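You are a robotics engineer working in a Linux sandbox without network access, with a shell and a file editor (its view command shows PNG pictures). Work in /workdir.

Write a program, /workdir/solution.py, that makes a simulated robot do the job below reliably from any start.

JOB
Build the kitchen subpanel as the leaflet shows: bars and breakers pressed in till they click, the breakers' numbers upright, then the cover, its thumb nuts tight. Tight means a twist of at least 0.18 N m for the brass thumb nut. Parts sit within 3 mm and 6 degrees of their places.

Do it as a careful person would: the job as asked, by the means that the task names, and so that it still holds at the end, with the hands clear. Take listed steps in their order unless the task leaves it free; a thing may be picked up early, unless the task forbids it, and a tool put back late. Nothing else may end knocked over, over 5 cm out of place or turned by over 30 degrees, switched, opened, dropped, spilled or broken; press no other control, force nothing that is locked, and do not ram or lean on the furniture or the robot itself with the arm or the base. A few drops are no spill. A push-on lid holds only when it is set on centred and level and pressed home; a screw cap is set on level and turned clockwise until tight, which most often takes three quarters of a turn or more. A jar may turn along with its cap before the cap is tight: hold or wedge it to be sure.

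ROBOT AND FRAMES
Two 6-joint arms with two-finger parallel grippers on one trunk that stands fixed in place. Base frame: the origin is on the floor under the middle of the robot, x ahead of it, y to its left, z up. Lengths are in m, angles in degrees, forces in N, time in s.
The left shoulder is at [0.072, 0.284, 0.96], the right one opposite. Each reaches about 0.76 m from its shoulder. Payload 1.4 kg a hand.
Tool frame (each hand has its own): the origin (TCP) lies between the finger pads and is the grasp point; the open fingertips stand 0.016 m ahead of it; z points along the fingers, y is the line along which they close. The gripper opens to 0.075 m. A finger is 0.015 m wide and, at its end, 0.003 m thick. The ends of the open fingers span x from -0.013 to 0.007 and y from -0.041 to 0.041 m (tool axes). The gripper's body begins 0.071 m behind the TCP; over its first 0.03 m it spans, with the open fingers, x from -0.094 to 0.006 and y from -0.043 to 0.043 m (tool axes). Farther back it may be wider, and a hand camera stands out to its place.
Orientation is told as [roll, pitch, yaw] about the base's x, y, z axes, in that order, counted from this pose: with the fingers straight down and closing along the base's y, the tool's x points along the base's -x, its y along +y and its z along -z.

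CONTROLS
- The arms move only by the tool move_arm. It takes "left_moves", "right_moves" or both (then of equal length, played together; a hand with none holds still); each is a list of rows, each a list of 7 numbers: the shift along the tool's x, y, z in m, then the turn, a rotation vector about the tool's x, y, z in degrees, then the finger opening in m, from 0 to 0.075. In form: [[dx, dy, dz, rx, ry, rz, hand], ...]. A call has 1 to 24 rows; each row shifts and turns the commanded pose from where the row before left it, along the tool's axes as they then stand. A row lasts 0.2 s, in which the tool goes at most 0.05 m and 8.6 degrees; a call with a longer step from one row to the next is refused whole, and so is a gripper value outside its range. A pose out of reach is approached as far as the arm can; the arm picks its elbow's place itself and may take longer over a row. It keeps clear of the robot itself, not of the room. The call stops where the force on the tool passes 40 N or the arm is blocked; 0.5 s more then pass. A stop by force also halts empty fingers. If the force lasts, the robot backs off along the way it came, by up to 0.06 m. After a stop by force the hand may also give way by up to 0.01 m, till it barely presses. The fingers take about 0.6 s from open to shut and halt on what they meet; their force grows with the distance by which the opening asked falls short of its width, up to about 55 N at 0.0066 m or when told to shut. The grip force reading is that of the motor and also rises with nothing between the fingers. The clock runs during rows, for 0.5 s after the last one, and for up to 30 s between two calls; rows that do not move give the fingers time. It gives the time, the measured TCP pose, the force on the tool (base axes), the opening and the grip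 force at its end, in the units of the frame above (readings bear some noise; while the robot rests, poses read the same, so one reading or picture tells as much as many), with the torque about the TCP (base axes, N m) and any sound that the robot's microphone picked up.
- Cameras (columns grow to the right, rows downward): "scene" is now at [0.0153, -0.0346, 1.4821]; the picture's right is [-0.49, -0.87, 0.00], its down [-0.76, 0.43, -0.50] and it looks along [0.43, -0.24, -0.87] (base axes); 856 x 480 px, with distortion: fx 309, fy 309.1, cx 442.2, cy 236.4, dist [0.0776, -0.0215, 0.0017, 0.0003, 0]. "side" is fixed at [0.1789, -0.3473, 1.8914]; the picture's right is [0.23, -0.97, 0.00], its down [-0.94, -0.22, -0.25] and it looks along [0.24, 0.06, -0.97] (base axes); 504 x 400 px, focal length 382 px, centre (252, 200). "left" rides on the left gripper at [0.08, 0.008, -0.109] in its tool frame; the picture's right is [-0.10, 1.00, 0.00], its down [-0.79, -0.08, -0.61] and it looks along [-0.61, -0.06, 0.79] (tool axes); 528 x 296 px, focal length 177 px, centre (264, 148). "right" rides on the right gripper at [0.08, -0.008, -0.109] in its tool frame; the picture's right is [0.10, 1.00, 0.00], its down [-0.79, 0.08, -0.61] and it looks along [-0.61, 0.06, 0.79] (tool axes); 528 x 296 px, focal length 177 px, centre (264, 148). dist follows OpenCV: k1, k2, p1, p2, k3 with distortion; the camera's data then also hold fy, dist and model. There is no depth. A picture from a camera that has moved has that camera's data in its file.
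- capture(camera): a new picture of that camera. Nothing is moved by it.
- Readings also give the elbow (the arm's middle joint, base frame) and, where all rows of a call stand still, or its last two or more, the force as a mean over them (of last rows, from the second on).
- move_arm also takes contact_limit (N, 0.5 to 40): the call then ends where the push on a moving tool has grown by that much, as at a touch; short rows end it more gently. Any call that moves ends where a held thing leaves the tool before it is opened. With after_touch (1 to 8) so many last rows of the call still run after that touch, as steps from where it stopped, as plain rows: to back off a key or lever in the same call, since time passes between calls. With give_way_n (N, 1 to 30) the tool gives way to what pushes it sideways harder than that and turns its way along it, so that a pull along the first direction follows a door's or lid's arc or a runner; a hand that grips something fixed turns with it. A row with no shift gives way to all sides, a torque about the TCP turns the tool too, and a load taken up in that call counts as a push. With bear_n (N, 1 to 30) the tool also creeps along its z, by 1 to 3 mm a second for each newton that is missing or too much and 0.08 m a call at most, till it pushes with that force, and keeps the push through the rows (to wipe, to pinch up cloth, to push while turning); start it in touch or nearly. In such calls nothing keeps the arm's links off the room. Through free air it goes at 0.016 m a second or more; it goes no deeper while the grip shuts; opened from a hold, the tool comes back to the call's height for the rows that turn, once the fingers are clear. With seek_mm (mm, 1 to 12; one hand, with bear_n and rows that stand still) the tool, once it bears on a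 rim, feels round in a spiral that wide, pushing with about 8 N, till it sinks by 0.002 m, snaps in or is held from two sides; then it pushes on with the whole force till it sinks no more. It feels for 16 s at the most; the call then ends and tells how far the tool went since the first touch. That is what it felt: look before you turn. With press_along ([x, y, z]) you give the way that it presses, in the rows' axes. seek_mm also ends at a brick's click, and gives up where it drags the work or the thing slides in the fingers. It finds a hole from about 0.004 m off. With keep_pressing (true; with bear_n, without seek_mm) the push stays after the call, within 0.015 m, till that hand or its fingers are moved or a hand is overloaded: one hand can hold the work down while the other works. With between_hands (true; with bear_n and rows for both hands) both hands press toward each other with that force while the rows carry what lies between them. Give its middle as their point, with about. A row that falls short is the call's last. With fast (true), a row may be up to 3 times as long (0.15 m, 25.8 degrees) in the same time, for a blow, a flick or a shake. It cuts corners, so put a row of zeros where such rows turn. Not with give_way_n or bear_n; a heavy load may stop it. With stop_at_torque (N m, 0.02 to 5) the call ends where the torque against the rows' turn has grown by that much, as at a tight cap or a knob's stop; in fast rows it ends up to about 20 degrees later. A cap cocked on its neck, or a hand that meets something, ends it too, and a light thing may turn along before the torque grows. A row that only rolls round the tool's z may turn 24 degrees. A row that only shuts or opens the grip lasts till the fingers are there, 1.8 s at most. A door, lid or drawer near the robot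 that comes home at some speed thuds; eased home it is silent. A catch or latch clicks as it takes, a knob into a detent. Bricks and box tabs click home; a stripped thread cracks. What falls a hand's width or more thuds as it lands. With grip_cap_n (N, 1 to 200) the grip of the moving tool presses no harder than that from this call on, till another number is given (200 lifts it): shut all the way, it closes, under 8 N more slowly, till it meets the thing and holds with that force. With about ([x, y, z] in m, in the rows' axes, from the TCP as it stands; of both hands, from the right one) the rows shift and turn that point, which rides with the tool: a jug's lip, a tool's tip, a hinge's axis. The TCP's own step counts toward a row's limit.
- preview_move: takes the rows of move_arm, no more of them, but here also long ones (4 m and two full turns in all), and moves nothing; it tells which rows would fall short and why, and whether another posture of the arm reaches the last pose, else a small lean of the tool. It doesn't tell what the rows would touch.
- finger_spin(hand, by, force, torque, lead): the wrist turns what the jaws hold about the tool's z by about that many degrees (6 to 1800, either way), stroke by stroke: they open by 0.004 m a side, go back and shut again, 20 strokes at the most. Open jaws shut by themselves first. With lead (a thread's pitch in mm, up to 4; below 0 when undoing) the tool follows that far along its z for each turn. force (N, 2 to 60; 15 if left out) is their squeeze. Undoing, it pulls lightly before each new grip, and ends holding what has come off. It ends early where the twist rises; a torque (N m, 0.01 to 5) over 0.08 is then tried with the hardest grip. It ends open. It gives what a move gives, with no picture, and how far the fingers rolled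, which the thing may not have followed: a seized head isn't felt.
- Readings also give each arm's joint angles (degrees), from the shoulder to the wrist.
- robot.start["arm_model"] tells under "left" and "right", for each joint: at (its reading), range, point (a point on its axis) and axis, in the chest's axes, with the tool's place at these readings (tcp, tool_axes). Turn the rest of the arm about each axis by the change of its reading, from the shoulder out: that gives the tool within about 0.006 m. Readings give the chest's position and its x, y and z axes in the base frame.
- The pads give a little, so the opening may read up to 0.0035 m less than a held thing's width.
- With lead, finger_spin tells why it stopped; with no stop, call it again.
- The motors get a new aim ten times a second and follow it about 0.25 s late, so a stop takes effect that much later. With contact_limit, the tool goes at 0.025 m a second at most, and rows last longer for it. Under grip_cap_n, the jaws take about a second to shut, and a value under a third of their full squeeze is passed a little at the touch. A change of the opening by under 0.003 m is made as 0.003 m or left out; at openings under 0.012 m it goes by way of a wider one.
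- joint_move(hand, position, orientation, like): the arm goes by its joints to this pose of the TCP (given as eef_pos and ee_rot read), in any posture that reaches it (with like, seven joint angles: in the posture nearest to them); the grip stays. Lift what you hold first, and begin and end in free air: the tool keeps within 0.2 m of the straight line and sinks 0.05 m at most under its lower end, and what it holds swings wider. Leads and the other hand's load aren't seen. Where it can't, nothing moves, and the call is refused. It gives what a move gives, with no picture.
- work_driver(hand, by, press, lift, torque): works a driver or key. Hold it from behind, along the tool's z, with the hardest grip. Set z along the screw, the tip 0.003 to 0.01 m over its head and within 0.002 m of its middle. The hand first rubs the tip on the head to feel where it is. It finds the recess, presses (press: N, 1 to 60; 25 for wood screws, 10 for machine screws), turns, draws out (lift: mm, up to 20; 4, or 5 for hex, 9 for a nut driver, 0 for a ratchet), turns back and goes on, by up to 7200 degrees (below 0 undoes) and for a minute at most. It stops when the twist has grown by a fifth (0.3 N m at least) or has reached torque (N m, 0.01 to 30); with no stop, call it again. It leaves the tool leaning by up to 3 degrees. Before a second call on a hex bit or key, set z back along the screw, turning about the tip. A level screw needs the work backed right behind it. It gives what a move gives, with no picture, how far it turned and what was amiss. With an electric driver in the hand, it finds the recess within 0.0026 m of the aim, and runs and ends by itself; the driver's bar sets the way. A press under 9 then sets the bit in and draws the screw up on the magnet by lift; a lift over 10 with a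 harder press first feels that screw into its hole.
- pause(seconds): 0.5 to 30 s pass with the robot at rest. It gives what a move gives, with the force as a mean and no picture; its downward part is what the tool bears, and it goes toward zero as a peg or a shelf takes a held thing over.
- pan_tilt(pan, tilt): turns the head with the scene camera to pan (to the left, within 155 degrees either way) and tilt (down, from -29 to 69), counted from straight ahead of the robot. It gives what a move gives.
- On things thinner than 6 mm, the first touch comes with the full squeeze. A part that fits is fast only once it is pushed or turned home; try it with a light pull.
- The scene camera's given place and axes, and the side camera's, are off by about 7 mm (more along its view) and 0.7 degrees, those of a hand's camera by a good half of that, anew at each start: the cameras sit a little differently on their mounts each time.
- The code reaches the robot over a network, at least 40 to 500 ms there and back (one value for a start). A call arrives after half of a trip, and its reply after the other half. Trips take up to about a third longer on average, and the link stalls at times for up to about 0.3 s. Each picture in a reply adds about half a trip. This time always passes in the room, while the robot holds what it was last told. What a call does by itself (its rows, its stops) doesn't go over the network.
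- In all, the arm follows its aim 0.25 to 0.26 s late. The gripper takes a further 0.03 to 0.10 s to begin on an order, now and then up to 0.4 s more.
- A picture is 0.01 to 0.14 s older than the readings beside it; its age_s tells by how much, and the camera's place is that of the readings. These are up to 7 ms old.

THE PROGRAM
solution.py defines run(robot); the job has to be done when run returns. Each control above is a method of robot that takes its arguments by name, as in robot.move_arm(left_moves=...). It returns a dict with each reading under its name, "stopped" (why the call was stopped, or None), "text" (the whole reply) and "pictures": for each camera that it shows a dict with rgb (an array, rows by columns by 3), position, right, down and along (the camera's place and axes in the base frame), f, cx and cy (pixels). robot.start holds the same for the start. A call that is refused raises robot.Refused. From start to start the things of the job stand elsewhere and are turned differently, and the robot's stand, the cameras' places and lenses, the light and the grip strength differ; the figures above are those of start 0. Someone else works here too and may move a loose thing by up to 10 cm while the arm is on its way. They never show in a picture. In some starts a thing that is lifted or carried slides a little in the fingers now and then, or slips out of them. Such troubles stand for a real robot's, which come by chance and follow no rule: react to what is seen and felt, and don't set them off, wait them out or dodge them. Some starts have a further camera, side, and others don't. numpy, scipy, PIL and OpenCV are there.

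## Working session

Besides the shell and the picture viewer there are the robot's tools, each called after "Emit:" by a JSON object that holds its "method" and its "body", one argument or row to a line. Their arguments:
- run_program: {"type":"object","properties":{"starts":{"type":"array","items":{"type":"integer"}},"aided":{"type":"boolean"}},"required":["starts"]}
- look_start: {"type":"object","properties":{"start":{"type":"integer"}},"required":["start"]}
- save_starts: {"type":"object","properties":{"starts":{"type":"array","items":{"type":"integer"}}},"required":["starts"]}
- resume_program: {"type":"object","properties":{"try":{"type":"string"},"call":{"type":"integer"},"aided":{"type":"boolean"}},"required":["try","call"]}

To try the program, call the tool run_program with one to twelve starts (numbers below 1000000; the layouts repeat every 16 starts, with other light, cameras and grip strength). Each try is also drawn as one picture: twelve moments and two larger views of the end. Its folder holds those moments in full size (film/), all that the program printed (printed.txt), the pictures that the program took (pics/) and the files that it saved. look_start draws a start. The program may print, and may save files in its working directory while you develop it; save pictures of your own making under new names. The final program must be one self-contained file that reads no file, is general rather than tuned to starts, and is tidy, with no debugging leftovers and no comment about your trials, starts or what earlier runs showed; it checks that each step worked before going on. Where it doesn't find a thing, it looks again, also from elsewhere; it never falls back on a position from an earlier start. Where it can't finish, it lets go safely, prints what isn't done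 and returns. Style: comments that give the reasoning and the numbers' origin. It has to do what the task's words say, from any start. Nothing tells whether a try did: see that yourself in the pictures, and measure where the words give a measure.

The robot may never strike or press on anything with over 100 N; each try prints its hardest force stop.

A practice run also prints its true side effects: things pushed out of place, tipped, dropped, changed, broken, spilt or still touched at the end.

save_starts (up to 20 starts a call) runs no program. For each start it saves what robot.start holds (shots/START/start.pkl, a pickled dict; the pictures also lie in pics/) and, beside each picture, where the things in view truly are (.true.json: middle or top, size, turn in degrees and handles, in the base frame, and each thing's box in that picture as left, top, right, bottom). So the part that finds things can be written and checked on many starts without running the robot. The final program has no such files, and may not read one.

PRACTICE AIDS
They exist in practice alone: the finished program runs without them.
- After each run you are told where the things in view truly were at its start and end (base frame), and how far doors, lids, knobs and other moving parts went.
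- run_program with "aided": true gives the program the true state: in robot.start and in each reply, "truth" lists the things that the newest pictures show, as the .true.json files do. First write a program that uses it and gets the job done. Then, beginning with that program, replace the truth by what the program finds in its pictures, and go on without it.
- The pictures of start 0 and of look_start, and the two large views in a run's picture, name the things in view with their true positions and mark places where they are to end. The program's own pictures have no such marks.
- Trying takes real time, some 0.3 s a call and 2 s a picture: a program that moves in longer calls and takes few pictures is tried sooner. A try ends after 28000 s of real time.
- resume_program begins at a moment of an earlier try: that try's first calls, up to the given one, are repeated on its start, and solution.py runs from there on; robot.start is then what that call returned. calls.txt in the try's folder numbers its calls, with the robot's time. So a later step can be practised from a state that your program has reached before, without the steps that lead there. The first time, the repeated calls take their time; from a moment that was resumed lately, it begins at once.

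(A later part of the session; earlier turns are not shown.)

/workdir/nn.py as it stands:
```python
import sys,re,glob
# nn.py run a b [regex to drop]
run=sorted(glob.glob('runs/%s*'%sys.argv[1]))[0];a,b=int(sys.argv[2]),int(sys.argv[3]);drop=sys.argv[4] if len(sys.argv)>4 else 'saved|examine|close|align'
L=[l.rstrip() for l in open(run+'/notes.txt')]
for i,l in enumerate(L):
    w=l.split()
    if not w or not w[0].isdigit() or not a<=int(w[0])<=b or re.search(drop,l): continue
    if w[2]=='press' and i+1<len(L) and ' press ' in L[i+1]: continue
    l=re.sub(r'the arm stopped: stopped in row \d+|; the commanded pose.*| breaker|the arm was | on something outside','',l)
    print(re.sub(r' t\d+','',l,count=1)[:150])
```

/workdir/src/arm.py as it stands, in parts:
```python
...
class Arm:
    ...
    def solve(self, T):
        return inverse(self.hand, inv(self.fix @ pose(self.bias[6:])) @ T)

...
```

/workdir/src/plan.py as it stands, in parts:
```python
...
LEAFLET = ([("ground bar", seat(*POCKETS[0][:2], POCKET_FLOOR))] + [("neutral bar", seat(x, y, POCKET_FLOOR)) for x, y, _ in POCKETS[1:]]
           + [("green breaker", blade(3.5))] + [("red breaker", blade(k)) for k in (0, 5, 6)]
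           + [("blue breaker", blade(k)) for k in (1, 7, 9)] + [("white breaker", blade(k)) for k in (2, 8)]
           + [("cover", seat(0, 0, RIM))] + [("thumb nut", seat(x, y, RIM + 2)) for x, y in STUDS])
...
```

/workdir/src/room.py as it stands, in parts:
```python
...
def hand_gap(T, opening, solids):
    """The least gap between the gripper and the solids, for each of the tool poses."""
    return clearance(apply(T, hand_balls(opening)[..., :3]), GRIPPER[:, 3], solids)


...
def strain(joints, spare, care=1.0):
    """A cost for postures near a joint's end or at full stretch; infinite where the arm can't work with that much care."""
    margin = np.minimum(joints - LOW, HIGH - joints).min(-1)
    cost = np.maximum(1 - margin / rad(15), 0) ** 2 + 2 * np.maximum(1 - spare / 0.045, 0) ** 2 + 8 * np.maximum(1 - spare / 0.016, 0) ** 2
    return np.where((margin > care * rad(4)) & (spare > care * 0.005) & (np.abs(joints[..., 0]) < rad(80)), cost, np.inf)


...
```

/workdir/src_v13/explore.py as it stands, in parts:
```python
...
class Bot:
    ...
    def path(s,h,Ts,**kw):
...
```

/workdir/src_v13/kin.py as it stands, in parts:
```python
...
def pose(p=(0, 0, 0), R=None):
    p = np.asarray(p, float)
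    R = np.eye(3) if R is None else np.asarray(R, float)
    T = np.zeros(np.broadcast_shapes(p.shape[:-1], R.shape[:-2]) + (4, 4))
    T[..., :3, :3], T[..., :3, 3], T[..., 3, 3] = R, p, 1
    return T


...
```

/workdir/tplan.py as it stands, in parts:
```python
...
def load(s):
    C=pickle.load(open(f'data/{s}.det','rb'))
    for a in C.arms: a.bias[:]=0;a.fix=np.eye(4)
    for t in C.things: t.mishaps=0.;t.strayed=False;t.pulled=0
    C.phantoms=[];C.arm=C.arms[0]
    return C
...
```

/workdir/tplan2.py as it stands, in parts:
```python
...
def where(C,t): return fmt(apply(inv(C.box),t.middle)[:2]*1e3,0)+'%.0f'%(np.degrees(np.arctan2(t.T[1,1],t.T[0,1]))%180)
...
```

```bash
cd /workdir; cat src/arm.py; cat src/room.py
```

```text
from parts import *

# Joint 1 has this much slack between motor and link.
SLACK = rad([0.15, 0, 0, 0, 0, 0])
# The joints' stiffness (N m a radian), from pressing on the bench, and how far each may jump when it breaks loose.
STIFFNESS, JUMP = np.array([85, 80, 80, 11.5, 11.5, 11]), rad([0.08, 0.3, 0.3, 0.1, 0.1, 0.1])
SUBSETS = np.indices((2,) * 6).reshape(6, -1).T.astype(bool)


def friction(q):
    """How far friction holds each joint behind its command. That of joints 2 and 4 grows with the weight they bear."""
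    fore, hand = q[1] + q[2], q[1] + q[2] + q[3]
    load = 0.98 * np.sin(q[1]) + 0.54 * np.cos(fore) + 0.13 * np.sin(fore) - 0.19 * np.sin(hand)
    return rad([0.16, 0.12 + 0.5 * abs(load), 0.38, 0.17 + 0.3 * abs(np.sin(hand)), 0.35, 0.3])


class Setback(Exception):
    """A step did not go as meant; what is held has to be put down, and the bench looked at anew."""


class Stopped(Setback):
    """The robot ended a move early."""


class Listener:
    """The robot, with a count of the latches that hold: each snaps as it takes and pops as it lets go."""

    def __init__(self, robot):
        self.robot, self.start, self.Refused, self.latched = robot, robot.start, robot.Refused, 0

    def __getattr__(self, control):
        def call(**arguments):
            reply = getattr(self.robot, control)(**arguments)
            self.latched += str(reply.get("heard")).count("snap") - str(reply.get("heard")).count("pop")
            return reply
        return call


class Arm:
    """One arm: turns its readings into true poses, and true poses into rows of move_arm."""

    def __init__(self, robot, hand):
        self.robot, self.hand, self.mount = robot, hand, mount(hand)
        # Unknown and learnt from pictures: six joint offsets and the shift of the arm's base.
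        self.bias, self.doubt = np.zeros(9), np.diag(np.r_[rad([2.0] * 6), [0.015] * 3] ** 2)
        self.fix, self.play = np.eye(4), np.zeros(6)
        self.load = 0.0  # the opening at which the fingers hold something
        self.wound = np.zeros(6)  # what the command has been moved on by without the tool following
        self.read = self.aim = reading(robot.start, hand)
        self.take(robot.start)
        self.opening = min(self.width, 0.075)

    def take(self, reply):
        read = reading(reply, self.hand)
        self.play = np.clip(self.play + read - self.read, -SLACK, SLACK)
        self.read, self.reply, self.width = read, reply, reply[self.hand + "_gripper_width"]
        self.force = np.array(reply.get(self.hand + "_mean force", reply[self.hand + "_ft_force"]))

    def joints(self):
        return self.read - self.play + self.bias[:6]

    def place(self, joints):
        return self.fix @ pose(self.bias[6:]) @ forward(self.hand, joints)

    def tool(self):
        return self.place(self.joints())

    def solve(self, T):
        return inverse(self.hand, inv(self.fix @ pose(self.bias[6:])) @ T)

    def picture(self):
        cam = Camera(self.robot, self.hand)
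        cam.T = self.tool() @ self.mount
        hide_gripper(cam, self.mount, self.width)
        return cam

    def learn(self, eye, spread):
        """Kalman update of the bias from a camera pose that a picture of the box gave."""
        def expected(bias):
            return pose(bias[6:]) @ forward(self.hand, self.read - self.play + bias[:6]) @ self.mount

        def gap(A, B):
            return np.r_[(inv(A) @ B)[:3, 3], logm(A[:3, :3].T @ B[:3, :3])]

        T = expected(self.bias)
        J = np.array([gap(T, expected(self.bias + 1e-5 * e)) / 1e-5 for e in np.eye(9)]).T
        # What constant offsets don't explain: about 1 mm and 0.2 degrees.
        S = J @ self.doubt @ J.T + spread + np.diag(np.r_[[0.001] * 3, rad([0.2] * 3)] ** 2)
        K = self.doubt @ J.T @ np.linalg.inv(S)
        self.bias, self.doubt = self.bias + K @ gap(T, eye), self.doubt - K @ S @ K.T

    def believe(self, eye):
        """Takes a camera pose seen in a picture as the truth for the moves close by."""
        fix = eye @ inv(self.tool() @ self.mount) @ self.fix
        # Rebuilt from its angles, since rounding errors would grow from picture to picture.
        self.fix = pose(fix[:3, 3], expm(logm(fix[:3, :3])))

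    def rows(self, joints, shift, turn):
        """How many rows of this shift (m) and turn (degrees) each step between the joint angles takes."""
        T = forward(self.hand, joints)
        D = inv(T[:-1]) @ T[1:]
        return np.maximum(np.linalg.norm(D[:, :3, 3], axis=1) / shift, np.linalg.norm(logm(D[:, :3, :3]), axis=1) / rad(turn))

    def follow(self, joints, speed=0.2, touch=False, bend=0.0, turning=37, **options):
        """Runs through true joint angles at this speed (m/s) and turning (degrees/s) at most.

        With touch, the way may end against something."""
        way = np.array([self.joints()] + list(joints))
        fine = np.concatenate([way[:1]] + [np.linspace(a, b, 25)[1:] for a, b in zip(way, way[1:])])
        # Near full stretch a short step of the tool is a long one of the elbow, which then overshoots.
        elbow = np.abs(np.diff(fine[:, 2])) / rad(5 if touch else 9)
        rows = np.r_[0, np.cumsum(np.maximum(self.rows(fine, 0.2 * speed, 0.2 * turning), elbow) + 1e-9)]
        marks = np.linspace(0, rows[-1], int(rows[-1]) + 2)
        way = np.stack([np.interp(marks, rows, column) for column in fine.T], 1)
        # Each moving joint is led by its friction and slack; one that is to stay keeps its command, if that is in bounds.
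        lead, aims, band = np.zeros(6), [self.aim], friction(self.read)
        for k in range(1, len(way)):
            step = way[min(k + 1, len(way) - 1)] - way[k - 1]
            lead = np.where(np.abs(step) > rad(0.06), np.sign(step), lead)
            stay = self.read + np.clip(self.aim - self.read, -band, band) + way[k] - way[0]
            aims.append(bend + np.where(lead == 0, stay, way[k] - self.bias[:6] + lead * (friction(way[k]) + SLACK)))
        self.drive(aims, lead, touch, **options)
        self.wound = np.zeros(6)

    def drive(self, aims, lead, touch=False, **options):
        """Runs the aims, and then works out where the command stands: it drifts by about 0.3 mm per root of mm moved."""
        before = self.read
        self.command(aims, **options)
        band, moved = friction(self.read), self.read - before
        # In free air each joint is inside its friction band, and one that has moved as it was led is near the edge.
        lag = np.clip(aims[-1] - self.read, -band, band)
        lag += 0.6 * (moved * lead > rad(0.12)) * (lead * band - lag)
        self.aim = aims[-1] if touch else self.read + lag
        self.wound = self.wound + aims[-1] - self.aim

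    def command(self, aims, shift=0.048, **options):
        """Sends joint aims as rows, split to stay within this shift and within what move_arm takes (0.05 m, 8.6 degrees)."""
        for limits in ((shift, 8.3), (0.0495, 8.55)):
            pieces = self.rows(np.array(aims), *limits).astype(int) + 1
            aims = np.concatenate([aims[:1]] + [np.linspace(a, b, n + 1)[1:] for a, b, n in zip(aims, aims[1:], pieces)])
        T = forward(self.hand, aims)
        self.send([[*D[:3, 3], *np.degrees(logm(D[:3, :3])), self.opening] for D in inv(T[:-1]) @ T[1:]], **options)

    def send(self, moves, **options):
        for k in range(0, len(moves), 24):
            self.take(self.robot.move_arm(**{self.hand + "_moves": np.array(moves[k:k + 24], float).tolist()}, **options))
            stop = self.reply["stopped"] or next((key for key in self.reply if "out of reach" in key), None)
            if stop:
                self.aim = self.read
                raise Stopped(stop)
            if self.width < self.load - 0.004:
                self.aim = self.read
                raise Setback("the fingers lost their hold")

    def line(self, *poses, speed=0.1, touch=False, bend=0.0):
        """Moves the tool along straight lines through true poses."""
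        steps, start = [], self.tool()
        for T in poses:
            shift, turn = T[:3, 3] - start[:3, 3], logm(start[:3, :3].T @ T[:3, :3])
            n = int(max(np.linalg.norm(shift) / 0.01, np.linalg.norm(turn) / rad(4))) + 1
            steps += [pose(start[:3, 3] + shift * k / n, start[:3, :3] @ expm(turn * k / n)) for k in range(1, n + 1)]
            start = T
        self.follow(self.solve(np.array(steps))[0], speed, touch, bend)

    def nudge(self, J, want):
        """One short move by want, to which the joints add J per radian. Returns what it was expected to bring.

        Turning a joint round takes its command through the friction band, and that way adds drift. So of all subsets
        of the joints the one with the least expected miss moves."""
        band, shifts, best = friction(self.read), jacobian(self.hand, self.read)[:3], (np.inf,)
        for subset in SUBSETS[1:]:
            A = J * subset
            step = np.linalg.solve(A.T @ A + 1e-4 * np.eye(6), A.T @ want)
            lead = np.sign(step) * subset
            extra = subset * (lead * (band + SLACK) - self.play - self.aim + self.read)
            cost = ((J @ step - want) ** 2).sum() + 2e-4 * min(np.linalg.norm(shifts @ (step + extra)), 0.02)
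            cost += ((0.2 * J * extra) ** 2 + (A * JUMP) ** 2).sum()
            if cost < best[0]:
                best = cost, step, extra, lead
        self.drive(np.linspace(self.aim, self.aim + best[1] + best[2], 3), best[3])
        return J @ best[1]

    def settle(self, T, within, about, height=0.25, turn=0.04, tries=4):
        """Short moves till a point of the tool is where it would be at T. Returns the miss that is left.

        Joint 2 has by far the most friction, so a miss along its arc counts only by the factor height, a turn by turn."""
        J, weights = jacobian(self.hand, self.joints(), about), np.diag([1, 1, height, turn, turn, turn])
        weights[:2, 2] = -J[:2, 1] / J[2, 1]
        if tries and np.linalg.norm(weights @ offset(self.tool(), T, about)) > 0.008:
            self.line(T)
        miss = weights @ offset(self.tool(), T, about)
        for _ in range(tries):
            if np.linalg.norm(miss) < within:
                break
            before, expected = miss, self.nudge(weights @ J, miss)
            miss = weights @ offset(self.tool(), T, about)
            if (before - miss) @ expected > 0.35 * expected @ expected:
                self.wound = np.zeros(6)
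            elif (np.abs(self.wound) > 2 * friction(self.read) + rad(0.3)).any():
                # More than friction holds the arm back: it touches something.
                self.aim = self.aim + self.wound
                self.relax()
                break
        return np.linalg.norm(miss)

    def over(self, T, height, about):
        """The pose from which joint 2 alone lowers a point of the tool by this height to where it is at T."""
        joints = self.solve(T)[0]
        joints[1] += height / jacobian(self.hand, joints, about)[2, 1]
        return self.place(joints)

    def bend(self, force, about):
        """How far the command has to lie beyond the joints for a point of the tool to bear with this force."""
        return np.asarray(force, float) @ jacobian(self.hand, self.joints(), about)[:3] / STIFFNESS

    def lower(self, T, about):
        """Sinks by joint 2 alone till a point of the tool is as low as at T, or bears on something. Returns the readings due.

        It isn't known how much of its friction band the command has yet to cross, so no step is longer than the way left."""
        lever, band, arm_moves = jacobian(self.hand, self.joints(), about)[2, 1], friction(self.read)[1], False
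        for _ in range(5):
            left, aim = offset(self.tool(), T, about)[2] / lever, self.aim.copy()
            if left < rad(0.1):
                break
            aim[1] += left
            self.command([self.aim, aim, aim], 0.006)
            share = 1 - offset(self.tool(), T, about)[2] / lever / left
            stuck, arm_moves = arm_moves and share < 0.4, arm_moves or share * left > rad(0.15)
            if arm_moves:
                aim[1] = self.read[1] + band if share > 0.6 else max(aim[1], self.read[1] + band)
            self.aim = aim
            if stuck or aim[1] > self.read[1] + 3 * band:
                break
        return self.read + np.eye(6)[1] * offset(self.tool(), T, about)[2] / lever

    def towards(self, T, about, free):
        """The tool's pose after those shifts of a point and turns (base axes) towards pose T for which free is 1."""
        miss, point = offset(self.tool(), T, about) * free, apply(self.tool(), about)
        return pose(point + miss[:3], expm(miss[3:])) @ pose(-point) @ self.tool()

    def slide(self, poses, about, free):
        """Moves on in touch through the poses. Each step adds all that is missing to the command, which makes up for rubbing."""
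        for T in poses:
            aim = self.aim + self.solve(self.towards(T, about, free))[0] - self.joints()
            self.command([self.aim, aim], 0.004)
            self.aim = aim

    def push(self, forces, about, joints, speed=0.05):
        """Sets the command off from these joint readings so that a point of the tool bears with each of the forces in turn."""
        aims = list(joints + self.bend(np.atleast_2d(forces), about) + friction(joints) * np.eye(6)[1])
        self.command([self.aim] + aims + aims[-1:] * 2, 0.2 * speed)
        self.aim = aims[-1]

    def relax(self):
        """Takes the command back to where the tool is, so that it doesn't spring when it comes free."""
        band = friction(self.read) / 2
        self.drive([self.aim, self.read + np.clip(self.aim - self.read, -band, band)], np.zeros(6), True)
        self.wound = np.zeros(6)

    def grip(self, opening, **options):
        self.opening, self.load = float(np.clip(opening, 0, 0.075)), 0.0
        self.send([[0] * 6 + [self.opening]], **options)
from arm import *

BENCH = 0.73
# The place on a pad that grips: the middle of its last 10 mm.
PAD = np.array([-0.001, 0, 0.011])
# What stands round the box on the bench, as keep-out volumes in the box's frame: the shelf with its leaflets and posts,
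# the bottle, the tap, the cartons.
FURNISHINGS = [block("bench", (200, 450), 950, (88, 450)), block("bench", (200, 250), (-265, -220), (0, 90)),
               block("bench", (200, 250), (355, 400), (0, 90)), block("bench", (-80, -40), (-520, -480), (0, 74)),
               block("bench", (-100, 20), (-700, -580), (0, 20)), block("bench", (-70, 160), (-670, -610), (0, 175)),
               block("bench", (-170, 85), (465, 530), (0, 28))]
BENCH_FRONT = -0.245
# The robot's own platform and mast, in the base frame.
TRUNK = [block("bench", (-200, 165), 430, (0, 950)), block("bench", (-100, 50), 50, (950, 1600))]
BOX_SOLID = frame("steel", 100, 150, (0, RIM), 3) + [block("steel", 80, 135, (0, 27.5))] + [
    b for x, y in STUDS for b in (block("steel", (x - 15, x + 15), (y - 15, y + 15), (RIM - 2, RIM)), disc("tin", x, y, 3, (RIM, STUD_TIP)))]


def gripper_balls():
    """Balls that fill the shut gripper: x, y, z, radius (tool frame), and the share of the opening by which each moves."""
    balls = []
    for z in np.array([14.6, 11, 7, 1, -7, -16, -27, -40, -53]) / 1000:
        x1, thick = (np.interp(-z, -FINGER[:, 0], FINGER[:, k]) for k in (2, 3))
        # What a finger touches things with is its convex hull, whose back edge runs straight from tip to root.
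        x0, r = np.interp(-z, (-0.016, 0.052), (-0.006, -0.092)), thick / 2
        for side in (-1, 1):
            xs = np.linspace(x0 + 1.4 * r, x1 - r, int((x1 - x0 - thick) / max(0.009, 1.7 * r)) + 2)
            balls += [(x, side * r, z, r, side / 2) for x in xs]
            balls += [(x0 + 0.004, side * y, z, 0.0025, side / 2) for y in (0.0025, thick - 0.0025) if r > 0.004]
    # The body, its motor, the wrist and the camera on its stick, each with 3 mm to spare: they are placed less exactly.
    balls += [(x, y, -0.086, 0.019, 0) for x in (-0.079, -0.056, -0.032, -0.009) for y in (-0.028, 0, 0.028)]
    balls += [(x, y, z, 0.007, 0) for x in (-0.091, 0.003) for y in (-0.041, 0.041) for z in (-0.074, -0.098)]
    balls += [(-CRANK, 0, -0.125, 0.04, 0), (-CRANK, 0, -HAND, 0.043, 0), (0.08, 0, -0.112, 0.025, 0),
              (0.048, 0, -0.12, 0.018, 0), (0.015, 0, -0.12, 0.018, 0)]
    return np.array(balls)


GRIPPER = gripper_balls()


def hand_balls(opening):
    """The gripper's balls (x, y, z, radius) at this opening, or at each of several."""
    return GRIPPER[:, :4] + np.multiply.outer(opening, GRIPPER[:, 4:] * (0, 1, 0, 0))


def hand_gap(T, opening, solids):
    """The least gap between the gripper and the solids, for each of the tool poses."""
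    return clearance(apply(T, hand_balls(opening)[..., :3]), GRIPPER[:, 3], solids)


def up(T, height):
    return pose((0, 0, height)) @ T


def back(T, distance):
    return T @ pose((0, 0, -distance))


def lattice(low, high, step):
    """Points that fill a block, its faces included, at most a step apart."""
    return np.stack(np.meshgrid(*[np.linspace(a, b, int((b - a) / step) + 2) for a, b in zip(low, high)]), -1).reshape(-1, 3)


def clearance(P, radii, solids, most=0.03):
    """Per row of P (rows, balls, 3): the least gap between its balls and the solids, given as (blocks, pose)."""
    flat, r = P.reshape(-1, 3).astype(np.float32), np.tile(radii.astype(np.float32), len(P))
    gap = np.full(len(flat), most, np.float32)
    x, y, z = (np.ascontiguousarray(flat[:, k]) for k in range(3))
    sole, wide = z - r - most, radii.max() + most
    for blocks, T in solids:
        lo, hi = np.array([b[0] for b in blocks]), np.array([b[1] for b in blocks])
        mid, half = apply(T, (lo.min(0) + hi.max(0)) / 2), np.abs(T[:3, :3]) @ (hi.max(0) - lo.min(0)) / 2
        near = np.nonzero((sole < mid[2] + half[2]) & (np.abs(y - np.float32(mid[1])) < half[1] + wide))[0]
        near = near[np.abs(x[near] - mid[0]) < half[0] + r[near] + most]
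        if len(near):
            Q = apply(inv(T), flat[near]).T.astype(np.float32)
            least = gap[near] + r[near]
            for a, b in zip(lo.astype(np.float32), hi.astype(np.float32)):
                d = np.maximum(a[:, None] - Q, Q - b[:, None])
                least = np.minimum(least, np.sqrt((np.maximum(d, 0) ** 2).sum(0)) + np.minimum(d.max(0), 0))
            gap[near] = least - r[near]
    return gap.reshape(P.shape[:2]).min(1)


def link_balls(arm, joints):
    """Centres of balls of 0.04 m round the forearm and the wrist's first link."""
    frames = chain(arm.hand, joints)
    elbow, knuckle, wrist = (frames[k][..., :3, 3] + arm.bias[6:] for k in (2, 3, 4))
    return np.stack([elbow, (elbow + knuckle) / 2, (elbow + 3 * knuckle) / 4, knuckle, (knuckle + wrist) / 2], -2)


def strain(joints, spare, care=1.0):
    """A cost for postures near a joint's end or at full stretch; infinite where the arm can't work with that much care."""
    margin = np.minimum(joints - LOW, HIGH - joints).min(-1)
    cost = np.maximum(1 - margin / rad(15), 0) ** 2 + 2 * np.maximum(1 - spare / 0.045, 0) ** 2 + 8 * np.maximum(1 - spare / 0.016, 0) ** 2
    return np.where((margin > care * rad(4)) & (spare > care * 0.005) & (np.abs(joints[..., 0]) < rad(80)), cost, np.inf)


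def route(arm, start, goal, solids, balls):
    """Joint waypoints from the start to the goal that keep the balls (tool frame) and the links clear, or None."""
    def survey_way(way):
        """Along joint angles: the gaps, and how far the balls have gone."""
        P = apply(arm.place(way), balls[:, :3])
        gap = np.minimum(clearance(P, balls[:, 3], solids), clearance(link_balls(arm, way), np.full(5, 0.04), solids))
        return gap, np.r_[0, np.cumsum(np.linalg.norm(np.diff(P, axis=0), axis=2).max(1))]

    def brink(way):
        """The cost of carrying a thing where it would tumble off the bench: it tumbles about as far as it falls."""
        P = apply(inv(solids[0][1]) @ arm.place(way), PAD[None])[:, 0]
        peril = np.clip((BENCH_FRONT + 0.04 + 0.7 * P[1:, 2] - P[1:, 0]) / 0.12, 0, 1) * (arm.load > 0)
        return 40 * peril @ np.linalg.norm(np.diff(P, axis=0), axis=1)

    def toll(gap, wanted, least):
        """25 mm of room are wanted, since the arm trails its command; near its ends a way may be as tight as they are."""
        return 200 * np.maximum(np.minimum(wanted, 0.025) - gap, 0) + 2000 * np.maximum(min(least, 0.008) - 0.001 - gap, 0)

    def exits(q):
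        """Straight ways out from a posture, each with its least cost: up, towards or from the arm's base, back along the fingers."""
        T, inward, lengths = arm.place(q), -np.array([np.cos(q[0]), np.sin(q[0]), 0]), np.arange(0, 0.26, 0.0125)
        found = [(0.0, 0.0, [q])]
        for way in (np.array([0, 0, 1]), inward + (0, 0, 1), inward + (0, 0, 0.2), -T[:3, 2], *[(0, 0, 1) - inward] * (arm.load > 0)):
            poses = pose(np.outer(lengths, way / np.linalg.norm(way))) @ T
            # The way is drawn in where it is beyond the reach, and the hand tilts where the wrist ends.
            for _ in range(3):
                poses = pose(np.outer(np.maximum(np.minimum(0.02, lengths / 4) - arm.solve(poses)[1], 0), inward)) @ poses
            joints = np.clip(arm.solve(poses)[0], np.minimum(LOW + rad(4), q), np.maximum(HIGH - rad(4), q))
            gap, gone = survey_way(joints)
            tolls = np.maximum.accumulate(toll(gap, gap[0] + 0.2 * gone, gap[0]))
            found += [(5 * gone[k] + tolls[k], 5 * gone[k], list(joints[:k + 1:2])) for k in (2, 4, 6, 10, 14, 20)]
        return found

    outs, ins, best = exits(start), exits(goal), (np.inf, None)
    pairs = [(max(a[0] + b[1], a[1] + b[0]), a[1] + b[1], a[2] + b[2][::-1]) for a in outs for b in ins]
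    for least, length, marks in sorted(pairs, key=lambda pair: pair[0])[:200]:
        if least >= best[0] - 0.1:
            break
        way = np.concatenate([np.linspace(p, q, int(np.abs(q - p).max() / 0.03) + 2) for p, q in zip(marks, marks[1:])])
        if least + (risk := brink(way)) < best[0] - 0.1:
            gap, gone = survey_way(way)
            cost = length + risk + toll(gap, np.minimum(gap[0] + 0.2 * gone, gap[-1] + 0.2 * (gone[-1] - gone)), min(gap[0], gap[-1])).max()
            if cost < best[0] and gap.min() > min(gap[0], gap[-1], 0) - 0.003:
                best = cost, marks[1:]
    return best[1]
```

```bash
cd /workdir; cat tplan.py | head -40; cat src/grips.py | sed -n 1,91p
```

```text
import sys,time,os;os.environ['OPENBLAS_NUM_THREADS']='1';sys.path[:0]=['/workdir/src']
import dev,pickle
from work import *
import work
def load(s):
    C=pickle.load(open(f'data/{s}.det','rb'))
    for a in C.arms: a.bias[:]=0;a.fix=np.eye(4)
    for t in C.things: t.mishaps=0.;t.strayed=False;t.pulled=0
    C.phantoms=[];C.arm=C.arms[0]
    return C
if __name__=='__main__':
 work.note=(lambda *a,**k:print("  ",*a)) if os.environ.get("V") else lambda *a,**k:None
 lo,hi=map(int,sys.argv[1].split(':'))
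 for s in (sys.argv[2:]):
    C=load(s);t0=time.time();out=[];n=0
    for k,(name,S) in enumerate(LEAFLET[:hi]):
        S=C.box@S
        for it in range(12):
            cand=[t for t in C.things if t.name==name and not t.home and t.T is not None]
            if not cand: break
            t=cand[0]
            if k<lo: break
            m=choose(C,name,S)
            if m is None: out.append('NONE %s %s %s'%(name,restof(t.kind,t.T),fmt(apply(inv(C.box),t.middle)[:2]*1e3,0)));break
            u=m.args[1];work.note(m.func.__name__,u.name,restof(u.kind,u.T),fmt(apply(inv(C.box),u.middle)[:2]*1e3,0),desc(u,m.args[2]) if m.func is transfer else '')
            if m.func is drag: out.append('pull %s%s'%(u.name,fmt((m.args[4]-m.args[3])[:2]*1e3,0)));u.T=m.args[2];u.pulled+=1
            elif m.args[3] is None: out.append('clear %s for %s'%(u.name,name));u.T=m.args[2][0][3];n+=1
            else: t=u;n+=len(m.args[2]);break
        if cand: t.T,t.home=S,True
    print(s,'%.0fs'%(time.time()-t0),n,out,flush=True)
from room import *

FINGERS = GRIPPER[(GRIPPER[:, 4] != 0) & (GRIPPER[:, 2] > 0)]


def grips(axis, width, bites, risk=0.0, fitting=False, step=10):
    """Grasps that close along one of a part's axes with the pads at the bites (mm), from all round that axis.

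    Each is (tool pose in the part's frame, width, risk, whether the part may be fitted with it).
    For fitting, a bite's height is that of the fingers' lowest point, since that is what must clear the neighbours."""
    y, first = np.eye(3)[axis], -np.eye(3)[0 if axis == 2 else 2]
    turns = [np.c_[np.cross(s * y, z), s * y, z] for z in rot(axis, rad(np.arange(0, 360, step))) @ first for s in (1, -1)]
    tools = [pose(np.array(bite) / 1000 - R @ PAD, R) for bite in bites for R in turns]
    if fitting:
        tools = [up(T, -(((FINGERS[:, :3] - PAD) @ T[2, :3]) - FINGERS[:, 3]).min()) for T in tools if T[2, 2] < -0.45]
    return [(T, width / 1000, risk, fitting) for T in tools]


class Kind:
    """A kind of part: its shape, the ways it rests on the bench, and the ways to hold it."""

    def __init__(self, blocks, rests, grasps, alike=1, step=0.002):
        self.shape = Shape(blocks, step)
        self.blocks = [b for b in blocks if np.prod(b[1] - b[0]) > 5e-7]  # for collisions: without labels and screws
        low, high = np.min([b[0] for b in self.blocks], 0), np.max([b[1] for b in self.blocks], 0)
        self.middle, self.size = (low + high) / 2, high - low
        self.rests = np.array([pose((0, 0, np.abs(R[2]) @ self.size / 2) - R @ self.middle, R) for R, _ in rests])
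        self.fees = np.array([fee for _, fee in rests])
        self.turns = pose((0, 0, 0), rot(2, np.arange(alike) * 2 * np.pi / alike))
        tools, widths, risks, final = (np.array(v) for v in zip(*grasps))
        # With the jaws 2.5 mm off the part's faces, all else of the part has to be 2 mm from the gripper.
        keep = hand_gap(tools, widths + 0.005, [(self.blocks, np.eye(4))]) > 0.002
        clear = np.array([self.above_bench(T, tools, widths) for T in self.rests])
        keep &= clear.any(0)
        self.tools, self.widths, self.risks, self.final, self.clear = tools[keep], widths[keep], risks[keep], final[keep], clear[:, keep]
        self.outline = np.unique(np.concatenate([lattice(lo, hi, 0.015) for lo, hi, *_ in self.blocks]).round(3), axis=0)
        self.centre = np.average([(lo + hi) / 2 for lo, hi, *_ in self.blocks], 0, [np.prod(hi - lo) for lo, hi, *_ in self.blocks])

    def rest(self, T):
        """The number of the way to rest that a pose (or each of several) comes nearest to."""
        return (T[..., 2, :3] @ self.rests[:, 2, :3].T).argmax(-1)

    def resting(self, T):
        """Whether it lies flat on the bench at this pose."""
        return np.abs((T - up(self.rests[self.rest(T)], BENCH))[2] / (1, 1, 1, 0.04)).max() < 0.03

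    def alike(self, poses, T):
        """Which of the poses face the same way as T, to 50 degrees."""
        return np.einsum("nij,kij->nk", poses[:, :3, :3], (T @ self.turns)[:, :3, :3]).max(1) > 1 + 2 * np.cos(rad(50))

    def footprint(self, rest):
        """Points, in the part's frame, that cover what it stands over when it rests so, 8 mm above the bench."""
        P = apply(self.rests[rest], np.concatenate([lattice(lo, hi, 0.018) for lo, hi, *_ in self.blocks]))
        return apply(inv(self.rests[rest]), np.unique((P * (1, 1, 0) + (0, 0, 0.008)).round(3), axis=0))

    @staticmethod
    def above_bench(T, tools, widths):
        """Which grasps of a part resting at T point downward and keep the gripper off the bench."""
        tools = T @ tools
        return ((apply(tools, hand_balls(widths)[..., :3])[..., 2] - GRIPPER[:, 3]).min(1) > 0.0015) & (tools[:, 2, 2] < -0.2)


# Ways to rest, each with the planner's fee for putting a part down so (infinite: it is only found so).
UPRIGHT = [(np.eye(3), 0.0)]
ON_SIDE = [(rot(0, rad(a)), 0.0) for a in (90, -90)]


def breaker(paint, poles):
    width, sides = poles * PITCH - 0.8, (0,) if poles == 1 else (-13, 0, 13)
    # Fitted by the number's half of the nose, shallow enough that the neighbours stop the fingers only 10 mm short.
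    grasps = grips(1, width, [(7, 0, 51.5)], 0, True) + grips(1, width, [(x, 0, 32) for x in (-25, 25)], 0.2, step=15)
    grasps += grips(0, 40, [(0, y, 55) for y in sides], 0.1)
    grasps += grips(2, 45, [(x, y, 22.5) for x in (-31, 31) for y in sides], 0.2)
    return Kind(breaker_blocks(paint, poles), UPRIGHT + ON_SIDE + [(rot(1, rad(a)), 0.2) for a in (90, -90)], grasps)


def bar(paint, screw, half):
    grasps = [g for y in (0, 0.45, -0.45) + (0.8, -0.8) * (half > 36) for g in grips(0, 14, [(0, y * half, 12)], abs(y), True)]
    grasps += grips(0, 14, [(0, s * half / 2, 12) for s in (-1, 1)], 0.1)
    grasps += grips(2, 24, [(x, s * 0.6 * half, 12) for x in (-2.5, 2.5) for s in (-1, 0, 1)], 0.1)
    if half < 36:
        grasps += grips(1, 2 * half, [(x, 0, 14) for x in (-2.5, 2.5)], 0.8)
    rests = UPRIGHT + [(rot(1, rad(a)), 0.0) for a in (90, -90)] + [(rot(0, rad(a)), 0.5) for a in (90, -90)]
    return Kind(bar_blocks(paint, screw, half), rests, grasps, 2)


KINDS = {"ground bar": bar("brass", "green", 50), "neutral bar": bar("tin", "tin", 35), "green breaker": breaker("green", 2),
         **{paint + " breaker": breaker(paint, 1) for paint in ("red", "blue", "white")},
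         "cover": Kind(cover_blocks(), UPRIGHT, grips(0, 11, [(x, 0, 5) for x in (-40, 40)], 0, True, 5), step=0.004),
         "thumb nut": Kind(nut_blocks(), UPRIGHT + [(rot(1, rad(a)), fee) for a, fee in ((90, 2.0), (-90, 2.0), (180, np.inf))],
                           grips(1, 26, [(0, 0, 3.5)], 0, True, 5) + grips(1, 26, [(0, 0, 10)], 0.5, step=15), 24, 0.0015)}
```

```bash
cd /workdir; cat > tstroke.py <<'EOF'
from tplan import *
def table(C,spare_min,wt):
    out=[]
    for name,S in LEAFLET[13:]:
        S=C.box@S
        thing=next(t for t in C.things if t.name==name and not t.home)
        grasps = thing.kind.tools[thing.kind.final & (thing.kind.tools[:, 1, 1] > 0)]
        tools = up(S, 0.002) @ pose(R=rot(2, -rad(np.arange(0, 360, 5)))) @ grasps[:, None]
        flat, solids, options = tools.reshape(-1, 4, 4), C.solids(thing), []
        gap = np.minimum(hand_gap(flat, 0.026, solids), hand_gap(flat, 0.044, solids))
        for arm in C.arms:
            joints, spare = arm.solve(flat)
            cost = np.where((gap > 0.003) & (spare > spare_min), strain(joints, spare, 1.5), np.inf).reshape(len(grasps), -1)
            for row, way in zip(np.tile(cost, 2), np.tile(tools, (1, 2, 1, 1))):
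                for first in np.nonzero(np.isinf(row[:-1]) & np.isfinite(row[1:]))[0][:2] + 1:
                    count = np.isinf(np.r_[row[first:], np.inf]).argmax()
                    options.append((count - wt*row[first:first + count].mean(), arm, way[first:first + count]))
        _,arm,way=max(options, key=lambda option: option[0], default=(0, None, None))
        if arm is None: out.append('none')
        else:
            j,sp=arm.solve(way)
            out.append('%s %3d° lean %2.0f sp %2.0f/%2.0f/%2.0f'%(arm.hand[0],5*len(way)-5,np.degrees(np.arccos(-way[0][2,2])),sp[0]*1e3,sp.min()*1e3,sp[-1]*1e3))
        thing.T,thing.home=S,True
    return out
for s in sys.argv[1:]:
    for sm,wt in ((.008,1),(.016,1),(.025,1),(.035,1)):
        C=load(s)
        for name,S in LEAFLET[:13]:
            t=next(t for t in C.things if t.name==name and not t.home);t.T,t.home=C.box@S,True
        print(s,fmt(C.box[:2,3],2),sm,' | '.join(table(C,sm,wt)))
EOF
python tstroke.py 4 1 8 14 0 9; python - <<'EOF'
import sys;sys.path[:0]=['/workdir/src']
from work import *
print([(n,S[:3,3].round(3).tolist()) for n,S in LEAFLET[13:]])
EOF
```

```text
4 [0.56 -0.06] 0.008 l  85° lean 45 sp 14/10/10 | r 105° lean 45 sp 15/15/25 | l 225° lean  5 sp 55/27/54 | r 230° lean  0 sp 106/47/104
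4 [0.56 -0.06] 0.016 l  75° lean 45 sp 23/19/19 | r 100° lean 45 sp 26/25/25 | l 225° lean  5 sp 55/27/54 | r 230° lean  0 sp 106/47/104
4 [0.56 -0.06] 0.025 l  65° lean 45 sp 30/27/27 | r 100° lean 45 sp 26/25/25 | l 225° lean  5 sp 55/27/54 | r 230° lean  0 sp 106/47/104
4 [0.56 -0.06] 0.035 l  50° lean 60 sp 105/36/36 | r  90° lean 45 sp 37/36/36 | l 220° lean 10 sp 47/47/47 | r 230° lean  0 sp 106/47/104
1 [0.55 0.01] 0.008 l 115° lean 45 sp 21/12/12 | r 105° lean 45 sp 18/18/20 | l 235° lean  5 sp 118/31/120 | r 235° lean  5 sp 107/20/109
1 [0.55 0.01] 0.016 l 110° lean 45 sp 21/21/25 | r 105° lean 45 sp 18/18/20 | l 235° lean  5 sp 118/31/120 | r 235° lean  5 sp 107/20/109
1 [0.55 0.01] 0.025 l 100° lean 45 sp 33/33/36 | r  95° lean 45 sp 30/30/31 | l 235° lean  5 sp 118/31/120 | r 230° lean  0 sp 99/40/97
1 [0.55 0.01] 0.035 l  95° lean 45 sp 44/36/36 | r  85° lean 45 sp 40/40/41 | l 230° lean  0 sp 110/51/108 | r 230° lean  0 sp 99/40/97
8 [0.61 -0.05] 0.008 l  45° lean 60 sp 68/ 8/ 8 | r  70° lean 45 sp 14/13/13 | l 220° lean 10 sp 14/14/14 | r 225° lean  5 sp 54/27/55
8 [0.61 -0.05] 0.016 l  40° lean 60 sp 68/21/21 | r  60° lean 45 sp 22/20/20 | l 170° lean 25 sp 16/16/17 | r 225° lean  5 sp 54/27/55
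8 [0.61 -0.05] 0.025 l  35° lean 60 sp 68/32/32 | r  50° lean 45 sp 28/27/27 | l 155° lean 45 sp 38/26/26 | r 225° lean  5 sp 54/27/55
8 [0.61 -0.05] 0.035 l  30° lean 60 sp 68/41/41 | r  35° lean 60 sp 36/36/91 | l 150° lean 50 sp 39/39/42 | r 220° lean 10 sp 46/46/47
14 [0.60 0.03] 0.008 l  75° lean 45 sp 10/10/10 | r  45° lean 60 sp 12/12/76 | l 225° lean  5 sp 54/26/54 | r 220° lean 10 sp 23/23/23
14 [0.60 0.03] 0.016 l  65° lean 45 sp 18/18/18 | r  40° lean 60 sp 25/25/76 | l 225° lean  5 sp 54/26/54 | r 220° lean 10 sp 23/23/23
14 [0.60 0.03] 0.025 l  50° lean 45 sp 25/25/30 | r  35° lean 60 sp 36/36/76 | l 225° lean  5 sp 54/26/54 | r 165° lean 35 sp 31/27/27
14 [0.60 0.03] 0.035 l  35° lean 60 sp 92/41/41 | r  35° lean 60 sp 36/36/76 | l 220° lean 10 sp 46/46/46 | r 155° lean 45 sp 44/38/38
0 [0.54 -0.19] 0.008 r  85° lean 40 sp 15/13/13 | r 135° lean 40 sp  9/ 9/ 9 | r 230° lean  0 sp 78/20/79 | r 240° lean 10 sp 161/45/165
0 [0.54 -0.19] 0.016 r  75° lean 40 sp 23/21/21 | r 125° lean 40 sp 20/20/21 | r 230° lean  0 sp 78/20/79 | r 240° lean 10 sp 161/45/165
0 [0.54 -0.19] 0.025 r  65° lean 40 sp 29/28/28 | r 115° lean 40 sp 32/32/32 | r 225° lean  5 sp 70/41/69 | r 240° lean 10 sp 161/45/165
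0 [0.54 -0.19] 0.035 r  55° lean 45 sp 64/37/37 | r 105° lean 40 sp 42/42/42 | r 225° lean  5 sp 70/41/69 | r 240° lean 10 sp 161/45/165
9 [0.49 0.24] 0.008 l 165° lean 35 sp 14/ 9/ 9 | l 140° lean 40 sp 17/16/16 | l 245° lean 15 sp 210/63/211 | l 245° lean 15 sp 177/27/176
9 [0.49 0.24] 0.016 l 155° lean 40 sp 26/20/20 | l 135° lean 40 sp 17/17/28 | l 245° lean 15 sp 210/63/211 | l 245° lean 15 sp 177/27/176
9 [0.49 0.24] 0.025 l 150° lean 40 sp 26/26/32 | l 130° lean 40 sp 29/28/28 | l 245° lean 15 sp 210/63/211 | l 245° lean 15 sp 177/27/176
9 [0.49 0.24] 0.035 l 140° lean 40 sp 38/38/45 | l 120° lean 40 sp 40/39/39 | l 245° lean 15 sp 210/63/211 | l 235° lean 10 sp 161/45/160
[('thumb nut', [0.082, 0.132, 0.064]), ('thumb nut', [0.082, -0.132, 0.064]), ('thumb nut', [-0.082, 0.132, 0.064]), ('thumb nut', [-0.082, -0.132, 0.064])]
```

```bash
cd /workdir; python ev.py 045_start116 1300 1700 2>&1 | cut -c1-170 | head -50; python nn.py 045_start125 1425 1475 | cut -c1-170 | head -40
```

```text
045_start116 1309:turned2180 True 1312:THUry35/35U dx2 1356:!stopped in row 4 (right hand): t 1385:!stopped in row 21 (right hand):  1430:!stopped in row 4 (right hand): 

1426 stroke 25 False w 24.7 f 23 tz 0.05 [0.8 -0.5 2.3 -0.0 0.6 -0.5] None
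1430 stroke 25 False w 25.0 f 24 tz 0.04 [-0.9 -0.3 0.6 0.1 0.7 -0.1] None
1434 stroke 25 True w 24.6 f 21 tz -0.01 [-4.4 -5.6 1.2 -28.8 0.1 -35.7] None
1438 stroke 200 True w 24.8 f 52 tz -0.04 [-0.2 -2.6 2.7 -15.8 -0.4 -18.9] None
1440 turned 2205 True
1443 nut height [-0.0 0.1 -0.1] 0.88 252 0.80 T[-0.0 -0.0 0.5]
1443 next thumb nut 7.8 0.0
1443 plan thumb nut U[342 -36]-ry40/40-U
1446 SETBACK thumb nut right hand out of reach, approached as far as the arm can
1448 next thumb nut 7.8 0.0
1448 plan thumb nut U[342 -36]-ry40/40-U
1450 SETBACK thumb nut right hand out of reach, approached as far as the arm can
1452 next thumb nut 7.8 0.0
1452 plan thumb nut U[345 198]-ry40/40-U
1460 gripped [0.5 0.1 -0.3 -0.6 0.0 -0.0] w 24.7 of 26.0, open 46 [0 0 20]
1461 carry to 14 6.3
1463 watch [6.4 9.9 25.8 2.2 -2.7 0.3] held 0.81 [0.8 0.0 0.8 -0.0 1.0 0.0]  1424 0.71 T[-3.0 -2.6 1.2]
1468 watch [-1.1 0.2 3.8 -0.2 -0.3 2.2] held 0.86 [0.7 0.0 0.8 0.0 1.2 -0.0]  1487 0.74 T[-3.7 -2.2 0.7]
1473 watch [1.1 0.7 3.7 0.5 -0.1 0.3] held 0.83 [0.9 0.0 0.8 0.0 1.0 -0.0]  1487 0.74 T[-4.0 -2.6 0.8]
```

```bash
cd /workdir; python cl.py 045_start125 1443 1453 | cut -c1-260; sed -n 1,155p src/cell.py
```

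```text
1443 capture left
1444 r 1  [154, -496, 1037] [0, -10, -63] w45.6/46 g0 F [0, 1, 1]  
1445 l 17  [154, 495, 1040] [-2, -10, 63] w43.8/44 g0 F [3, 2, 3]  
1446 r 17  [308, -22, 802] [0, -39, -30] w45.6/46 g0 F [-1, -3, 1]  
1447 r 1  [308, -22, 802] [0, -39, -30] w45.6/46 g0 F [-1, -1, 1]  
1448 r 4  [308, -25, 838] [-1, -40, -30] w45.6/46 g0 F [0, 0, -2]  
1449 r 1  [308, -25, 838] [-1, -40, -30] w45.6/46 g0 F [1, 0, -2]  
1450 r 2  [310, -17, 833] [1, -40, -32] w45.6/46 g0 F [2, 1, 1]  
1451 r 1  [310, -17, 833] [1, -40, -32] w45.6/46 g0 F [0, 0, 2]  
1452 r 4  [308, -20, 866] [0, -40, -30] w45.6/46 g0 F [0, 0, -2]  
1453 r 1  [308, -20, 866] [0, -40, -30] w45.6/46 g0 F [0, 0, -1]  
from colours import *
from devlog import *  #dev


class Thing:
    """A part: its pose T (None: not known), and whether it is fitted."""

    def __init__(self, name, T=None):
        self.name, self.T, self.home = name, T, False
        self.lead = 0.0  # by how much the pictures so far favour this way to lie over the next best
        self.strayed, self.pulled = False, 0  # whether it has been lost, and how often it has been dragged
        self.pressed, self.turned = 0, 0  # how often it has been pressed again, and by how many degrees screwed down
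        self.mishaps = 0.0  # per grasp: how much went wrong with it or one like it

    kind = property(lambda self: KINDS[self.name])
    shape = property(lambda self: self.kind.shape)
    middle = property(lambda self: apply(self.T, self.kind.middle))
    resting = property(lambda self: self.kind.resting(self.T))

    def blame(self, g, amount):
        """Makes grasp number g dearer, and those within some 30 degrees and 2 cm of it."""
        tools = self.kind.tools[:, :3] / (1, 1, 1, 0.03)
        self.mishaps = self.mishaps + amount * np.exp(-2 * ((tools - tools[g]) ** 2).sum((1, 2)))


def planar(T, shift, turn, tip=0.0):
    """Prior spread (columns of a twist in T's axes) of a thing that rests on a level face."""
    R = T[:3, :3].T
    return np.block([[R * (shift, shift, tip * 0.03), np.zeros((3, 3))], [np.zeros((3, 3)), R * (tip, tip, turn)]])


def diagonal(*roots):
    return scipy.linalg.block_diag(*roots)


def loose(shift, turn):
    return np.diag([shift] * 3 + [rad(turn)] * 3)


class Cell:
    """The robot, what is known of the bench, and the moves and looks that all steps are made of."""

    def __init__(self, robot):
        self.robot, self.box, self.things, self.bench_colours = Listener(robot), None, [], {}
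        self.arms = [Arm(self.robot, "left"), Arm(self.robot, "right")]
        # The thing in a hand, and the tool's pose in that thing's frame: as last seen, and as it was gripped.
        self.held = self.grasp = self.anchor = None
        self.down, self.slid = None, False  # the way its weight pulled when it was lifted (tool axes), and whether it followed
        self.arm, self.origin = self.arms[0], None  # the arm that moved last, and where it took the thing
        self.phantoms = []  # where a closer look showed that a thing is not

    foot = property(lambda self: inv(self.grasp)[:3, 3])
    clicked = property(lambda self: [t for t in self.things if t.home and t.name.endswith(("bar", "breaker"))])

    def solids(self, *without):
        top = [block("bench", (1000 * BENCH_FRONT, 250), 950, (-50, 0))]
        return [(top, self.box), (BOX_SOLID, self.box), (TRUNK, np.eye(4))] + [([b], self.box) for b in FURNISHINGS] + [
            (t.kind.blocks, t.T) for t in self.things if t.T is not None and t is not self.held and t not in without]

    def balls(self, arm):
        balls = hand_balls(arm.width)
        if self.held and arm.load:
            load = apply(inv(self.grasp), lattice(self.held.shape.low, self.held.shape.high, 0.025))
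            balls = np.r_[balls, np.c_[load, np.zeros(len(load))]]
        return balls

    def park(self, arm):
        goal = rad([65 if arm.hand == "left" else -65, -10, 10, -8, 0, 0])
        if np.abs(arm.joints() - goal).max() > rad(10):
            if self.box is None:
                arm.follow([np.r_[arm.joints()[0], goal[1:]], goal])
            else:
                self.travel(arm, goal)

    def travel(self, arm, goal, vias=()):
        """Goes to these joint angles by way of the others, with the other arm out of the way."""
        if abs(goal[0] - rad(65 if arm.hand == "left" else -65)) > 1e-9:
            self.park(self.arms[1 - self.arms.index(arm)])
        self.arm, arm.fix = arm, np.eye(4)
        marks = [arm.joints(), *vias, goal]
        legs = [route(arm, start, end, self.solids(), self.balls(arm)) for start, end in zip(marks, marks[1:])]
        if None not in legs:
            arm.follow(sum(legs, []))
        elif vias:
            self.travel(arm, goal)
        else:
            raise Setback("no clear way for the arm")

    def viewpoint(self, arm, target, eye, roll=None, room=0.029):
        """Joint angles that bring the camera near the eye point, with the target above the fingers in its picture."""
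        rng = np.random.default_rng(0)
        eyes = eye + rng.normal(size=(6000, 3)) * rng.uniform(0, 0.12, (6000, 1))
        sight = target - eyes
        sight /= np.linalg.norm(sight, axis=1, keepdims=True)
        right = np.cross(rng.normal(size=sight.shape), sight)
        right /= np.linalg.norm(right, axis=1, keepdims=True)
        T = pose(eyes, np.stack([right, np.cross(sight, right), sight], -1) @ rot(0, rad(-21))) @ inv(arm.mount)
        joints, spare = arm.solve(T)
        cost = np.linalg.norm(eyes - eye, axis=1) + 0.03 * strain(joints, spare) + 0.01 * np.abs(joints[:, 4])
        cost += 0.01 * np.abs(joints[:, 5]) if roll is None else 0.05 * np.abs(joints[:, 5] - roll)
        order = np.argsort(cost)[:min(300, np.isfinite(cost).sum())]
        balls = self.balls(arm)
        clear = order[clearance(apply(T[order], balls[:, :3]), balls[:, 3], self.solids() + self.unseen()) > room]
        return joints[clear[0]] if len(clear) else None

    def unseen(self):
        """Till all things are found, the whole bench counts as covered to the height of the tallest."""
        known = self.things and all(t.T is not None for t in self.things)
        return [] if known else [([block("bench", 250, 950, (0, 105))], self.box)]

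    def scene(self, cam=None, arm=None):
        """All placed things as (shape, pose), the box first, and the Things that go with them."""
        if self.held and arm:
            self.held.T = cam.T @ inv(arm.mount) @ inv(self.grasp)
        placed = [t for t in self.things if t.T is not None and (arm or t is not self.held)]
        return [(BOX, self.box)] + [(t.shape, t.T) for t in placed], [None] + placed

    def locate(self, arm, cam, shift=0.003, turn=0.5):
        """Corrects the camera's pose by the box and what is fixed in it, if enough of that shows."""
        shapes, things = self.scene(cam, arm)
        guess, fixed = cam.T, [k for k, t in enumerate(things) if t is None or t.home]
        # The cover's holes leave it a millimetre or two of play on the studs.
        cover = [k for k in fixed[1:] if things[k].name == "cover"]
        fit = Fit(cam, shapes, fixed, cover, diagonal(loose(shift, turn), *[planar(self.box, 0.0012, rad(0.3)) for _ in cover]), BENCH)
        self.last_locate = (fit.count, max(fit.share[0], fit.borne), fit.x * 1e3, fit.share[0], fit.borne)  #dev
        if fit.count < 150 or max(fit.share[0], fit.borne) < 0.4:
            cam.T = guess
            return None
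        arm.learn(cam.T, fit.spread[:6, :6])
        arm.believe(cam.T)
        return fit

    def calibrate(self, arm):
        """Four views of the box from different postures give the camera's mount and the joints' offsets."""
        side, views = 1 if arm.hand == "left" else -1, []
        for dx, dy, height, roll in ((-0.15, 0.1, 0.32, 0), (-0.05, 0.15, 0.27, 70), (-0.2, 0, 0.24, -60), (0, 0.05, 0.29, 0)):
            joints = self.viewpoint(arm, apply(self.box, (0, 0, 0.03)), apply(self.box, (dx, side * dy, height)), side * rad(roll))
            if joints is not None:
                self.travel(arm, joints)
                views.append((arm.picture(), arm.read, arm.play))
        arm.mount = true_mount(arm.hand, [v[0] for v in views], arm.width)
        for k, (cam, arm.read, arm.play) in enumerate(views):
            arm.fix = np.eye(4)
            cam.T = arm.tool() @ arm.mount
            hide_gripper(cam, arm.mount, arm.width)
            self.locate(arm, cam, *((0.015, 2.5) if k == 0 else (0.007, 1.2)))
        return [v[0] for v in views]

    def refit(self, arm, cam, thing, shift=0.004, turn=4, tip=0.0):
        """Refines the pose of a resting thing in a picture. Returns the share of its edges that were found."""
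        shapes, things = self.scene(cam, arm)
        k = things.index(thing)
        fit = Fit(cam, shapes, [k], [k], diagonal(np.zeros((6, 0)), planar(thing.T, shift, rad(turn), rad(tip))), BENCH)
        thing.T = fit.things[k][1]
        return fit
```

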